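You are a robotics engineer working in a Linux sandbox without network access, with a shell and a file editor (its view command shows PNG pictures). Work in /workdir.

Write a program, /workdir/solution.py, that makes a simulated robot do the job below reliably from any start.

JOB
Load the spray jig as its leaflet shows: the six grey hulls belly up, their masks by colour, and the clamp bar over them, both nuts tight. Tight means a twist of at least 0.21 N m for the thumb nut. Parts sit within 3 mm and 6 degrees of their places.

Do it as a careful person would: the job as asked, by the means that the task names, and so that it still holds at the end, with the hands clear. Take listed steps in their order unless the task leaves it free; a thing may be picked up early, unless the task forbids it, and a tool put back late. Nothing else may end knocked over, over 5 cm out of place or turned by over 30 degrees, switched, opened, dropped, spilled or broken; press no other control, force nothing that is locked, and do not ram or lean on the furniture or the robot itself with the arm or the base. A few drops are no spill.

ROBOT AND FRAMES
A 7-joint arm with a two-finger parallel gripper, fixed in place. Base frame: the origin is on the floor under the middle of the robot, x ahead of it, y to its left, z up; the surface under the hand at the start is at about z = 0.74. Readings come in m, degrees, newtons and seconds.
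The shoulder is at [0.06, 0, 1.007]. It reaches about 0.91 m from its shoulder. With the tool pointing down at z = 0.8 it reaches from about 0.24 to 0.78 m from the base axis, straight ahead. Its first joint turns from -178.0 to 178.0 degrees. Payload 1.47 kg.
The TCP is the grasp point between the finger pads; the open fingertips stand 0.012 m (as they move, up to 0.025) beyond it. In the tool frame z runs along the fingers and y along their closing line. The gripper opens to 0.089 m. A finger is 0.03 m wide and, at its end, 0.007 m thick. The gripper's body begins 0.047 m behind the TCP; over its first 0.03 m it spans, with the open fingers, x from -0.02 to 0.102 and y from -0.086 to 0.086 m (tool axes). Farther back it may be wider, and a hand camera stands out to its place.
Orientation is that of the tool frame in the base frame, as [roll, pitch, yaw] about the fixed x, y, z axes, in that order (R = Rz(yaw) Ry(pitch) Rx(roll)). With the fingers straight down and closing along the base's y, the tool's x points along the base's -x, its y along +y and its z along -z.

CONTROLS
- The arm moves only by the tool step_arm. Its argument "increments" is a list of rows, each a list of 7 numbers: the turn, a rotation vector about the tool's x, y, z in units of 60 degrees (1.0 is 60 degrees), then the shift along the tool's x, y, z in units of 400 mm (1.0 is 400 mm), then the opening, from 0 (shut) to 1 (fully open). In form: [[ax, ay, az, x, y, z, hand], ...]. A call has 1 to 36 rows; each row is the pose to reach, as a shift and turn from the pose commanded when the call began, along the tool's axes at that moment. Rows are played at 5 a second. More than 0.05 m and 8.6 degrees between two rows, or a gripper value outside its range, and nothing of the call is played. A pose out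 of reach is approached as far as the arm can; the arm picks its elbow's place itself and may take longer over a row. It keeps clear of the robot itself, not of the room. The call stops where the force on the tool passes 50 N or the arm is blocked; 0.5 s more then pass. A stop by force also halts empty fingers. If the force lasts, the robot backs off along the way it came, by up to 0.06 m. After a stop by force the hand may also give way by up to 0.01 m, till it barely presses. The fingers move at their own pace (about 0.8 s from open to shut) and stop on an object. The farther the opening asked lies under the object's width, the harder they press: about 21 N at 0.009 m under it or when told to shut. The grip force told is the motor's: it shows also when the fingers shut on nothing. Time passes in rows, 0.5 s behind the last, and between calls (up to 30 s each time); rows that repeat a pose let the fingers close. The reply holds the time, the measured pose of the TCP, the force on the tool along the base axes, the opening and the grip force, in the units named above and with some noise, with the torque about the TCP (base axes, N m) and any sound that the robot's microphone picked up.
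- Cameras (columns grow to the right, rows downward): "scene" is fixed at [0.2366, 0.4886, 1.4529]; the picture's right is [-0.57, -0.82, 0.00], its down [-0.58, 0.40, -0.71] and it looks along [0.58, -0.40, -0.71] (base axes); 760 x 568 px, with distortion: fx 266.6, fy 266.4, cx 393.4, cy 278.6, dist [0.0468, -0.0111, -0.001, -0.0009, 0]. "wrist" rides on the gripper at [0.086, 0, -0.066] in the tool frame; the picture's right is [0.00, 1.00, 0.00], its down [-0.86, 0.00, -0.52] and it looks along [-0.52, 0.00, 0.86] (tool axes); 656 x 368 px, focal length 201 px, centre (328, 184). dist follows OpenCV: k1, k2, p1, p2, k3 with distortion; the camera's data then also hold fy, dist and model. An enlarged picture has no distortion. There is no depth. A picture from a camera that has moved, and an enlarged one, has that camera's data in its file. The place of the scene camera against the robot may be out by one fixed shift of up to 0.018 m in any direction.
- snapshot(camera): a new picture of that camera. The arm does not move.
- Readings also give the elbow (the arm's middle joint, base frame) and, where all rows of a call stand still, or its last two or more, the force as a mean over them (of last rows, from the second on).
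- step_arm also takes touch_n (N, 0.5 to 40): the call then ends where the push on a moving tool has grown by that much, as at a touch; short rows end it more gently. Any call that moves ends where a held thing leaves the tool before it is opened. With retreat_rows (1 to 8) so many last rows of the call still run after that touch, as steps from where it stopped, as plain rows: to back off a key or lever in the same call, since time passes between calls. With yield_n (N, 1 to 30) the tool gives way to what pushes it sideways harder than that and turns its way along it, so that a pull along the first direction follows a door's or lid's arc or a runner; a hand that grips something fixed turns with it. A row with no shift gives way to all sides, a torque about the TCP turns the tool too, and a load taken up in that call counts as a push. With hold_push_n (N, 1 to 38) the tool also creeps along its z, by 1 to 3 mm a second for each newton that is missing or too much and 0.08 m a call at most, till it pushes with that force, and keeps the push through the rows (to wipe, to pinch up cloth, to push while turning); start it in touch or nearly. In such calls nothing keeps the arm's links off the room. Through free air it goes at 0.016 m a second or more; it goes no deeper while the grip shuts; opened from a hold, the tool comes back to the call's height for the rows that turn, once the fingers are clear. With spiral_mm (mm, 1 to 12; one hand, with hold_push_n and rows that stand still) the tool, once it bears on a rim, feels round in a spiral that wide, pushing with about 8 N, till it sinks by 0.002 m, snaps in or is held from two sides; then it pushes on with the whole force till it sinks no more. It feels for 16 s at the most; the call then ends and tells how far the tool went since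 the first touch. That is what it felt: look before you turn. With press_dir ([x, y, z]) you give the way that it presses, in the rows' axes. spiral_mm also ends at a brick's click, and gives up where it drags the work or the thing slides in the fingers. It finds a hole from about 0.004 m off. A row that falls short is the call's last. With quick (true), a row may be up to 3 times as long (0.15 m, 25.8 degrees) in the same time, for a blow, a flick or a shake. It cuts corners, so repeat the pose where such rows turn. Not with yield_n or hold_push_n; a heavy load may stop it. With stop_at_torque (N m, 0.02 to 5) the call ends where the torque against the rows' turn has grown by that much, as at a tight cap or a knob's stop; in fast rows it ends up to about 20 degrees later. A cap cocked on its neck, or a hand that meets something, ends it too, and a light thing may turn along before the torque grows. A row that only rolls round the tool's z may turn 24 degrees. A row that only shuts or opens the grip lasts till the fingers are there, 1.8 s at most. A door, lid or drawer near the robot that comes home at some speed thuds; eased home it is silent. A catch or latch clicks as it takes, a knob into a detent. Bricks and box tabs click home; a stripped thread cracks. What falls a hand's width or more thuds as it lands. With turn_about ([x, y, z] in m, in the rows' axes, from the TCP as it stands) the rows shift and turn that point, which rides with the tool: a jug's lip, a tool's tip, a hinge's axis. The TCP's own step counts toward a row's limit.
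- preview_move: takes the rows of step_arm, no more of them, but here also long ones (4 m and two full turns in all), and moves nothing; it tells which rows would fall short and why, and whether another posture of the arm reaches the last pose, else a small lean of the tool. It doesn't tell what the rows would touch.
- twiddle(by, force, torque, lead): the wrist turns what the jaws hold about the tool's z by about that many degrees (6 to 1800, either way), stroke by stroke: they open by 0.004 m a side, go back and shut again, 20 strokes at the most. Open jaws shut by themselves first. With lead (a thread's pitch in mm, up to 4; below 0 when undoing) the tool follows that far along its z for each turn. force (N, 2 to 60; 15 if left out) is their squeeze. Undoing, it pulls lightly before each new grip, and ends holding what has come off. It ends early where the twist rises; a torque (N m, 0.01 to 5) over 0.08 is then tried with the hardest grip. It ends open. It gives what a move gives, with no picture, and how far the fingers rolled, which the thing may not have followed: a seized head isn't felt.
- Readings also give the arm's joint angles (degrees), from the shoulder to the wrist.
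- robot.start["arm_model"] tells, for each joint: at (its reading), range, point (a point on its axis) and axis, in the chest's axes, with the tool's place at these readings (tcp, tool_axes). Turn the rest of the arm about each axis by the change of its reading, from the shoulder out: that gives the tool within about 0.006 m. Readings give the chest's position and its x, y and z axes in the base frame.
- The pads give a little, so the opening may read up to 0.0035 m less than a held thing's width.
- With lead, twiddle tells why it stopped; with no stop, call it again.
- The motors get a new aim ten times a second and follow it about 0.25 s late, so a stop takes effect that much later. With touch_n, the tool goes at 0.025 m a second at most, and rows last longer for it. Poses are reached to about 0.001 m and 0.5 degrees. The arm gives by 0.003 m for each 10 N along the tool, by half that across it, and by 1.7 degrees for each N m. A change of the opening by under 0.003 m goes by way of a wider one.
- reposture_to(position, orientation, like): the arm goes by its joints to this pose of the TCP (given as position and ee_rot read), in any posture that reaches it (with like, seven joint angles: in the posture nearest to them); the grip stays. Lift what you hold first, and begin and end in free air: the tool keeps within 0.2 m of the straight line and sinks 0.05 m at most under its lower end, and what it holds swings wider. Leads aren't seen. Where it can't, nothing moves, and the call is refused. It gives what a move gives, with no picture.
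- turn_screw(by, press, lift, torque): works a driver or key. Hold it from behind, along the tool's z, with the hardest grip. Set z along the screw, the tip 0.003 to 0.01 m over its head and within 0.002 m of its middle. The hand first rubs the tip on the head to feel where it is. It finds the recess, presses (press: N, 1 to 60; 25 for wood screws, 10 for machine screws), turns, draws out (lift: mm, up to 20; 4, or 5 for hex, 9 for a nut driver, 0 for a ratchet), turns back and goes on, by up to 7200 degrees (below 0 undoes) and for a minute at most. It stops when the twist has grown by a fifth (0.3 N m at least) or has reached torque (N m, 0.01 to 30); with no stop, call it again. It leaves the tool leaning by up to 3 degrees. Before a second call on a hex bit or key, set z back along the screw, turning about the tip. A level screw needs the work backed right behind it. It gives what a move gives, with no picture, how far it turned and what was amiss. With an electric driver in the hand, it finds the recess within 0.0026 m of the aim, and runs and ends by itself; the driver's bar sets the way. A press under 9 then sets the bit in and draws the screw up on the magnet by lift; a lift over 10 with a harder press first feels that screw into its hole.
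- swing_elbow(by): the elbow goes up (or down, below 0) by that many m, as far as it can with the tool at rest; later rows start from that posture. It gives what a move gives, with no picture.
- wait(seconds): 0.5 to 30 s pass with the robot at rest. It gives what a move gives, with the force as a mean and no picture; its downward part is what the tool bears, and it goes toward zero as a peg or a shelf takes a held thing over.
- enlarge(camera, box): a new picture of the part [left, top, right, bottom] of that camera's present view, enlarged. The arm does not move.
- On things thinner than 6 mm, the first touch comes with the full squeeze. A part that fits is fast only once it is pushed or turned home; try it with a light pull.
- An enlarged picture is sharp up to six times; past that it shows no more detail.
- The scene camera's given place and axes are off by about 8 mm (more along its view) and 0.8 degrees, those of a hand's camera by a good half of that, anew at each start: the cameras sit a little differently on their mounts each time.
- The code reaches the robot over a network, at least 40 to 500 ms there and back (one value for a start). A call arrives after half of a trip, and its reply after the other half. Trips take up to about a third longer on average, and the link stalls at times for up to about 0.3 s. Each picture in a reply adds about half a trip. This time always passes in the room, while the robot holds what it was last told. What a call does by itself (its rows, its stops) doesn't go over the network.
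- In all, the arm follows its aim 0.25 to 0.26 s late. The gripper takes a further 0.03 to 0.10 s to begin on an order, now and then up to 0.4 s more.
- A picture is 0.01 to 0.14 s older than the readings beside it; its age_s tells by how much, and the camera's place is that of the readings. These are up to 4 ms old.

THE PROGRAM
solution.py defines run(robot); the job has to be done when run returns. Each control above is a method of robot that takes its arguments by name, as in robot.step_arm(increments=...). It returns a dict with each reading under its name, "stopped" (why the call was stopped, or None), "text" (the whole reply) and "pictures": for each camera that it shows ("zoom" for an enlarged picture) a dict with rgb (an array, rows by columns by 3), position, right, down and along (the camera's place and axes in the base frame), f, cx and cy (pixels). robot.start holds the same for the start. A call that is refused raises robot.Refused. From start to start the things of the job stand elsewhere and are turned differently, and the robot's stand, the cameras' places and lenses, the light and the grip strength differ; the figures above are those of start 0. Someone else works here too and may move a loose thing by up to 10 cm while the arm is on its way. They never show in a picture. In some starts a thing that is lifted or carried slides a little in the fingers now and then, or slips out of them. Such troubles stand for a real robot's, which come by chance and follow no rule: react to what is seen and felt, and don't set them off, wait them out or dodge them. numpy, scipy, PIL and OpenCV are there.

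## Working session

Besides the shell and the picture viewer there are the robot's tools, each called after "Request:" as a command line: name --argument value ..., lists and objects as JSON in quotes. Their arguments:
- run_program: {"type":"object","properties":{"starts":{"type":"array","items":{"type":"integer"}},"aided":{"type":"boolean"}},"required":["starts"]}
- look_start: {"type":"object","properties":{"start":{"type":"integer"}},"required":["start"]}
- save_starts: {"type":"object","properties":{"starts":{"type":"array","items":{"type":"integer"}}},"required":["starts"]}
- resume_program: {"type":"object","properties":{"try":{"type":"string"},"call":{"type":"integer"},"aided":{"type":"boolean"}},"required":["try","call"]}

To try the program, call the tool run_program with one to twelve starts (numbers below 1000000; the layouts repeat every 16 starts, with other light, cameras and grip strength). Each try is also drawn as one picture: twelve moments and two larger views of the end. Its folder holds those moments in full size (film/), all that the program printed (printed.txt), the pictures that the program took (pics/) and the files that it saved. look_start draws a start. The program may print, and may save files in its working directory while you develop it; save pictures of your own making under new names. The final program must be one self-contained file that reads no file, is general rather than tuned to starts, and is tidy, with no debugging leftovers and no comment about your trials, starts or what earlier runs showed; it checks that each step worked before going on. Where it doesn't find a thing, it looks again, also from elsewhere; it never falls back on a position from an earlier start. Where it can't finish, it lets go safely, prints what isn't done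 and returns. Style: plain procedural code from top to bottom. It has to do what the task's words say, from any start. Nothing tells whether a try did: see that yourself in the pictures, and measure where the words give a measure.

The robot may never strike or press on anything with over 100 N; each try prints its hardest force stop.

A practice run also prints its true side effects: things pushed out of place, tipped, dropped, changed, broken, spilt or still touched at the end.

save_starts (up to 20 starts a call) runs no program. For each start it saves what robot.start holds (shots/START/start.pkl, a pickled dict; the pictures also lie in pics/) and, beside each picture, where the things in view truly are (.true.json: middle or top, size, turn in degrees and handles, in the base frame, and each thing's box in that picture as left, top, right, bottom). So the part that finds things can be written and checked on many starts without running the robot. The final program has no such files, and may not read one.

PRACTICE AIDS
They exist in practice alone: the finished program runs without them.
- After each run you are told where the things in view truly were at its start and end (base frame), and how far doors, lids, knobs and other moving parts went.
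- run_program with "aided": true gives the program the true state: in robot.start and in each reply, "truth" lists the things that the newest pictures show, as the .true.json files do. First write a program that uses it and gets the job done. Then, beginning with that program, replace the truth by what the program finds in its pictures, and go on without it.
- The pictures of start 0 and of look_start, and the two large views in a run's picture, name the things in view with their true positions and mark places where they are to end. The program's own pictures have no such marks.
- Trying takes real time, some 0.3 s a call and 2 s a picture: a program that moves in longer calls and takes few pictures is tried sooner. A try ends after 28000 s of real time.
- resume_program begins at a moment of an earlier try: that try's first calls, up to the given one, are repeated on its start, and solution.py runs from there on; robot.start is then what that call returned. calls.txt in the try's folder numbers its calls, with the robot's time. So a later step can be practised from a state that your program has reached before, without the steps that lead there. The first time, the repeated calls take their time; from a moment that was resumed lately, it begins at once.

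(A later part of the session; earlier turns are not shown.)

Request:
run_program --starts '[447,448,450,451]'

```text
start 447: the program ran to its end; ended at 1703 s after 775 calls; force stops 0; side effects: none; picture: runs/048_start447/film.png
truly, at the start (base frame, m): spray jig middle [0.473, -0.09, 0.775], turned -90.0 degrees; primed hull middle [0.31, 0.301, 0.749], turned -72.0 degrees; primed hull middle [0.392, 0.227, 0.749], turned -93.0 degrees; primed hull middle [0.461, 0.245, 0.749], turned -88.0 degrees; primed hull middle [0.528, 0.289, 0.749], turned -90.0 degrees; primed hull middle [0.607, 0.197, 0.749], turned -99.0 degrees; primed hull middle [0.68, 0.235, 0.749], turned -88.0 degrees; spray mask middle [0.461, -0.432, 0.754], turned -91.0 degrees; spray mask middle [0.325, -0.43, 0.754], turned -89.0 degrees; spray mask middle [0.395, -0.43, 0.754], turned -88.0 degrees; spray mask middle [0.605, -0.43, 0.754], turned -91.0 degrees; spray mask middle [0.684, -0.421, 0.754], turned -76.0 degrees; spray mask middle [0.531, -0.416, 0.754], turned -86.0 degrees; clamp bar middle [0.36, -0.113, 0.758], turned -93.0 degrees; spacer sleeve middle [0.309, 0.181, 0.758], turned 52.0 degrees; thick washer middle [0.307, -0.085, 0.755], turned 87.0 degrees
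truly, at the end (base frame, m): spray jig middle [0.473, -0.09, 0.775], turned -90.0 degrees; primed hull middle [0.474, -0.058, 0.761], turned 0.0 degrees; primed hull middle [0.473, -0.122, 0.761], turned 0.0 degrees; primed hull middle [0.473, -0.25, 0.761], turned 0.0 degrees; primed hull middle [0.474, -0.186, 0.761], turned 0.0 degrees; primed hull middle [0.473, 0.007, 0.761], turned 0.0 degrees; primed hull middle [0.473, 0.07, 0.761], turned 0.0 degrees; spray mask middle [0.473, 0.07, 0.775], turned 0.0 degrees; spray mask middle [0.473, -0.121, 0.775], turned 0.0 degrees; spray mask middle [0.473, -0.25, 0.775], turned 0.0 degrees; spray mask middle [0.473, 0.006, 0.775], turned 0.0 degrees; spray mask middle [0.473, -0.186, 0.775], turned 0.0 degrees; spray mask middle [0.473, -0.058, 0.775], turned 0.0 degrees; clamp bar middle [0.473, -0.09, 0.793], turned -90.0 degrees; spacer sleeve middle [0.473, 0.122, 0.77], turned 67.0 degrees; thumb nut middle [0.473, 0.122, 0.807], turned 109.0 degrees
Setback: a move was cut short: stopped in row 3: the held thing left the tool; the commanded pose is now the measured one.
Setback: a move was cut short: stopped in row 7: the held thing left the tool; the commanded pose is now the measured one.
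Setback: the sleeve has slipped out of the fingers.
Setback: a move was cut short: stopped in row 8: the held thing left the tool; the commanded pose is now the measured one.
Setback: a move was cut short: stopped in row 13: the held thing left the tool; the commanded pose is now the measured one.
Setback: something is in the way of the hand.
The jig is loaded and both nuts are tight.

start 448: the program ran to its end; ended at 1420 s after 650 calls; force stops 0; side effects: none; picture: runs/048_start448/film.png
truly, at the start (base frame, m): spray jig middle [0.423, 0.01, 0.775], turned -90.0 degrees; primed hull middle [0.257, 0.346, 0.749], turned -100.0 degrees; primed hull middle [0.335, 0.372, 0.749], turned -77.0 degrees; primed hull middle [0.416, 0.393, 0.749], turned -94.0 degrees; primed hull middle [0.495, 0.38, 0.749], turned -92.0 degrees; primed hull middle [0.555, 0.345, 0.749], turned -91.0 degrees; primed hull middle [0.632, 0.369, 0.749], turned 113.0 degrees; spray mask middle [0.42, -0.334, 0.754], turned -92.0 degrees; spray mask middle [0.269, -0.306, 0.754], turned -101.0 degrees; spray mask middle [0.344, -0.325, 0.754], turned -91.0 degrees; spray mask middle [0.55, -0.355, 0.754], turned -89.0 degrees; spray mask middle [0.635, -0.321, 0.754], turned -85.0 degrees; spray mask middle [0.485, -0.33, 0.754], turned -90.0 degrees; clamp bar middle [0.313, 0.01, 0.758], turned -90.0 degrees; spacer sleeve middle [0.355, 0.274, 0.758], turned 92.0 degrees; thick washer middle [0.259, 0.035, 0.755], turned 90.0 degrees
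truly, at the end (base frame, m): spray jig middle [0.423, 0.01, 0.775], turned -90.0 degrees; primed hull middle [0.423, 0.107, 0.761], turned 0.0 degrees; primed hull middle [0.423, -0.022, 0.761], turned 0.0 degrees; primed hull middle [0.423, -0.15, 0.761], turned 0.0 degrees; primed hull middle [0.422, -0.086, 0.761], turned 0.0 degrees; primed hull middle [0.424, 0.043, 0.761], turned 0.0 degrees; primed hull middle [0.423, 0.17, 0.761], turned 0.0 degrees; spray mask middle [0.423, 0.171, 0.775], turned 0.0 degrees; spray mask middle [0.423, -0.022, 0.775], turned 0.0 degrees; spray mask middle [0.423, -0.15, 0.775], turned 0.0 degrees; spray mask middle [0.423, 0.107, 0.775], turned 0.0 degrees; spray mask middle [0.423, -0.086, 0.775], turned 0.0 degrees; spray mask middle [0.423, 0.043, 0.775], turned 0.0 degrees; clamp bar middle [0.423, 0.011, 0.793], turned -90.0 degrees; spacer sleeve middle [0.423, 0.223, 0.77], turned 94.0 degrees; spacer sleeve middle [0.422, -0.202, 0.77], turned -67.0 degrees
Setback: the fingers did not close on the nut as planned.
The jig is loaded and both nuts are tight.

start 450: the program ran to its end; ended at 1454 s after 654 calls; force stops 0; side effects: none; picture: runs/048_start450/film.png
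truly, at the start (base frame, m): spray jig middle [0.398, 0.342, 0.775], turned -45.0 degrees; primed hull middle [0.04, 0.471, 0.749], turned 158.0 degrees; primed hull middle [0.09, 0.535, 0.749], turned -40.0 degrees; primed hull middle [0.174, 0.547, 0.749], turned -36.0 degrees; primed hull middle [0.248, 0.616, 0.749], turned -31.0 degrees; primed hull middle [0.304, 0.678, 0.749], turned 137.0 degrees; primed hull middle [0.314, 0.762, 0.749], turned 135.0 degrees; spray mask middle [0.628, 0.101, 0.754], turned -50.0 degrees; spray mask middle [0.532, -0.007, 0.754], turned -51.0 degrees; spray mask middle [0.583, 0.046, 0.754], turned -43.0 degrees; spray mask middle [0.714, 0.215, 0.754], turned -43.0 degrees; spray mask middle [0.756, 0.273, 0.754], turned 130.0 degrees; spray mask middle [0.682, 0.145, 0.754], turned -45.0 degrees; clamp bar middle [0.32, 0.264, 0.758], turned -45.0 degrees; spacer sleeve middle [0.083, 0.366, 0.758], turned -66.0 degrees; thick washer middle [0.264, 0.243, 0.755], turned 135.0 degrees
truly, at the end (base frame, m): spray jig middle [0.398, 0.341, 0.775], turned -45.0 degrees; primed hull middle [0.375, 0.364, 0.761], turned 45.0 degrees; primed hull middle [0.466, 0.273, 0.761], turned 45.0 degrees; primed hull middle [0.511, 0.229, 0.761], turned 45.0 degrees; primed hull middle [0.42, 0.318, 0.761], turned 45.0 degrees; primed hull middle [0.33, 0.409, 0.761], turned 45.0 degrees; primed hull middle [0.285, 0.455, 0.761], turned 45.0 degrees; spray mask middle [0.285, 0.454, 0.775], turned 45.0 degrees; spray mask middle [0.42, 0.319, 0.775], turned 45.0 degrees; spray mask middle [0.511, 0.229, 0.775], turned 45.0 degrees; spray mask middle [0.33, 0.409, 0.775], turned 45.0 degrees; spray mask middle [0.465, 0.273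, 0.775], turned -135.0 degrees; spray mask middle [0.375, 0.364, 0.775], turned 45.0 degrees; clamp bar middle [0.398, 0.342, 0.793], turned -45.0 degrees; thumb nut middle [0.248, 0.491, 0.807], turned -72.0 degrees; thumb nut middle [0.548, 0.191, 0.807], turned 169.0 degrees
Setback: a move was cut short: stopped in row 18: the held thing left the tool; the commanded pose is now the measured one.
The jig is loaded and both nuts are tight.

start 451: the program ran to its end; ended at 1411 s after 631 calls; force stops 0; side effects: none; picture: runs/048_start451/film.png
truly, at the start (base frame, m): spray jig middle [0.433, 0.306, 0.775], turned -45.0 degrees; primed hull middle [0.112, 0.401, 0.749], turned -35.0 degrees; primed hull middle [0.162, 0.478, 0.749], turned -48.0 degrees; primed hull middle [0.166, 0.561, 0.749], turned -48.0 degrees; primed hull middle [0.268, 0.571, 0.749], turned -43.0 degrees; primed hull middle [0.29, 0.636, 0.749], turned -46.0 degrees; primed hull middle [0.365, 0.676, 0.749], turned 169.0 degrees; spray mask middle [0.671, 0.05, 0.754], turned -41.0 degrees; spray mask middle [0.527, -0.042, 0.754], turned -54.0 degrees; spray mask middle [0.598, 0.008, 0.754], turned 139.0 degrees; spray mask middle [0.767, 0.159, 0.754], turned -46.0 degrees; spray mask middle [0.83, 0.197, 0.754], turned -39.0 degrees; spray mask middle [0.731, 0.094, 0.754], turned -42.0 degrees; clamp bar middle [0.356, 0.228, 0.758], turned -45.0 degrees; spacer sleeve middle [0.057, 0.478, 0.758], turned -134.0 degrees; thick washer middle [0.3, 0.208, 0.755], turned 135.0 degrees
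truly, at the end (base frame, m): spray jig middle [0.433, 0.306, 0.775], turned -45.0 degrees; primed hull middle [0.365, 0.374, 0.761], turned 45.0 degrees; primed hull middle [0.501, 0.238, 0.761], turned 45.0 degrees; primed hull middle [0.546, 0.193, 0.761], turned 45.0 degrees; primed hull middle [0.456, 0.283, 0.761], turned 45.0 degrees; primed hull middle [0.411, 0.329, 0.761], turned 45.0 degrees; primed hull middle [0.32, 0.419, 0.761], turned 45.0 degrees; spray mask middle [0.32, 0.42, 0.775], turned 45.0 degrees; spray mask middle [0.456, 0.283, 0.775], turned 45.0 degrees; spray mask middle [0.547, 0.193, 0.775], turned -135.0 degrees; spray mask middle [0.366, 0.374, 0.775], turned 45.0 degrees; spray mask middle [0.501, 0.238, 0.775], turned -135.0 degrees; spray mask middle [0.411, 0.328, 0.775], turned 45.0 degrees; clamp bar middle [0.434, 0.305, 0.793], turned -45.0 degrees; thumb nut middle [0.283, 0.456, 0.807], turned 31.0 degrees; thumb nut middle [0.583, 0.156, 0.807], turned 51.0 degrees
The jig is loaded and both nuts are tight.
```

```bash
cd /workdir; python - <<'E'
import glob,cv2,numpy as np
ims=[]
for d in sorted(glob.glob('runs/048_start*')):
    im=cv2.imread(d+'/film.png')[625:865,720:1200].copy()
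    im=cv2.resize(im,None,fx=1.5,fy=1.5,interpolation=cv2.INTER_CUBIC)
    cv2.putText(im,d[-3:],(3,20),0,.7,(0,0,255),2); ims.append(im)
top=np.vstack([np.hstack(ims[:2]),np.hstack(ims[2:])])
row=[]
for d in sorted(glob.glob('runs/048_start*')):
    fs=sorted(glob.glob(d+'/pics/*.png'))
    row.append(np.vstack([cv2.resize(cv2.imread(fs[-3]),(360,202),interpolation=cv2.INTER_AREA),np.hstack([cv2.resize(cv2.imread(f),(180,101),interpolation=cv2.INTER_AREA) for f in fs[-2:]])]))
cv2.imwrite('v1.png',np.vstack([top,np.hstack(row)]))
E
cat runs/04[78]_start*/printed.txt | sed -E 's/row [0-9]+/row N/' | sort | uniq -c; grep -l -E "left the tool|slipped out" runs/04[78]_start*/printed.txt | wc -l; cmp solution.py runs/048_start451/solution.py && echo same
```

```text
      2 Setback: a hull is not where it was thought to be.
      1 Setback: a mask is not where it was thought to be.
     12 Setback: a move was cut short: stopped in row N: the held thing left the tool; the commanded pose is now the measured one.
      2 Setback: something is in the way of the hand.
      2 Setback: the fingers did not close on the mask as planned.
      1 Setback: the fingers did not close on the nut as planned.
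      1 Setback: the nut cannot be set down as it is held.
      1 Setback: the sleeve has slipped out of the fingers.
     16 The jig is loaded and both nuts are tight.
7
same
```

View /workdir/v1.png

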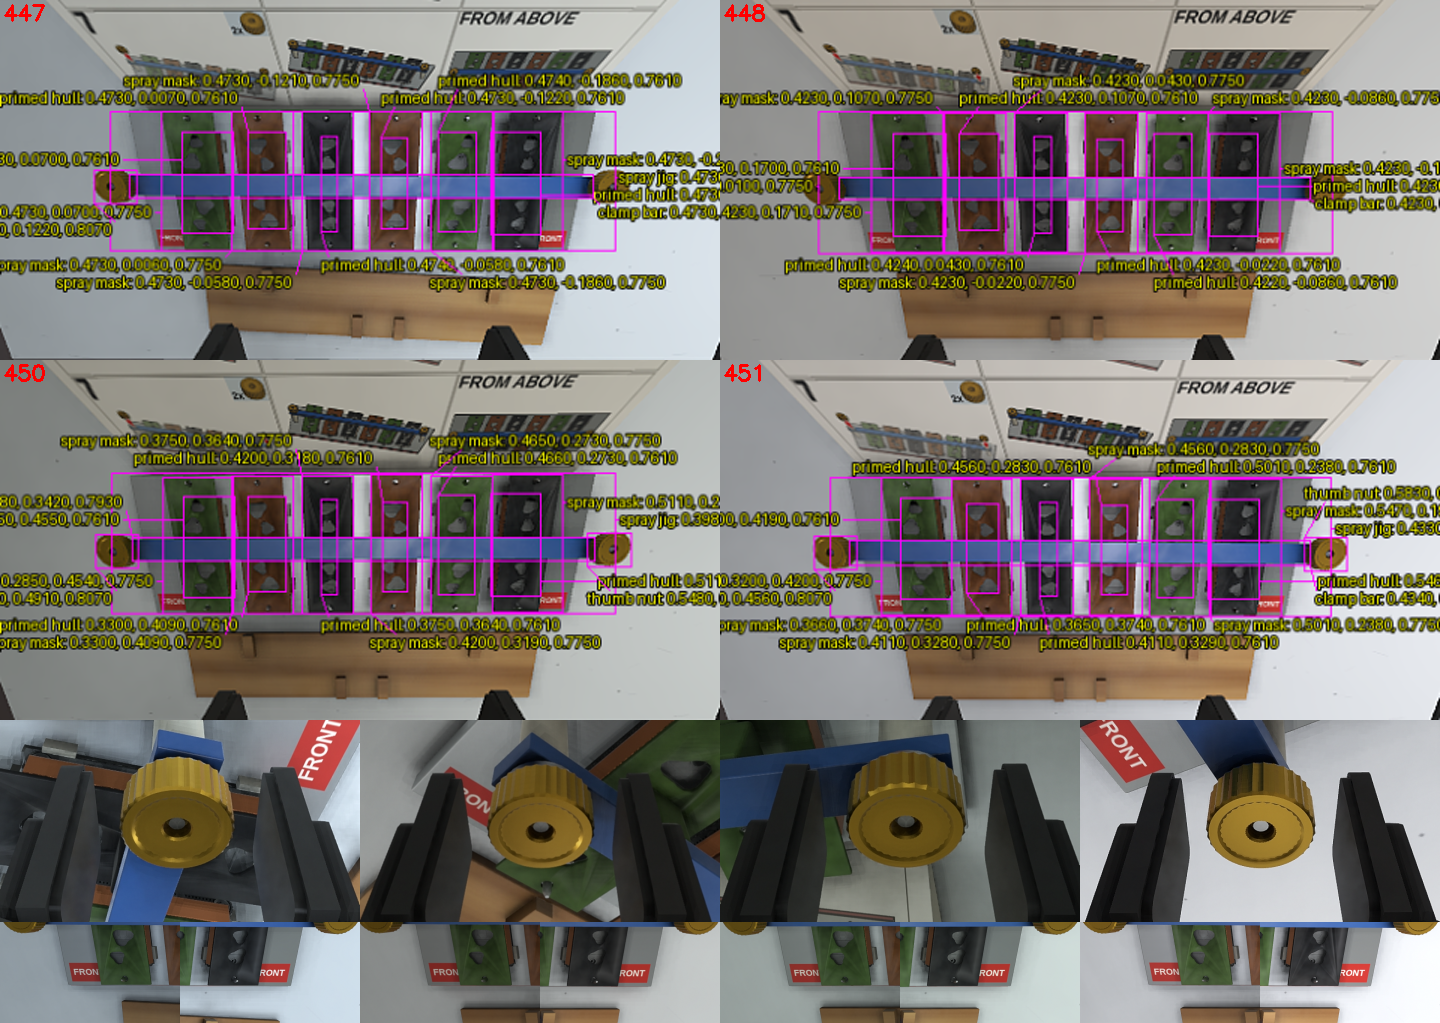

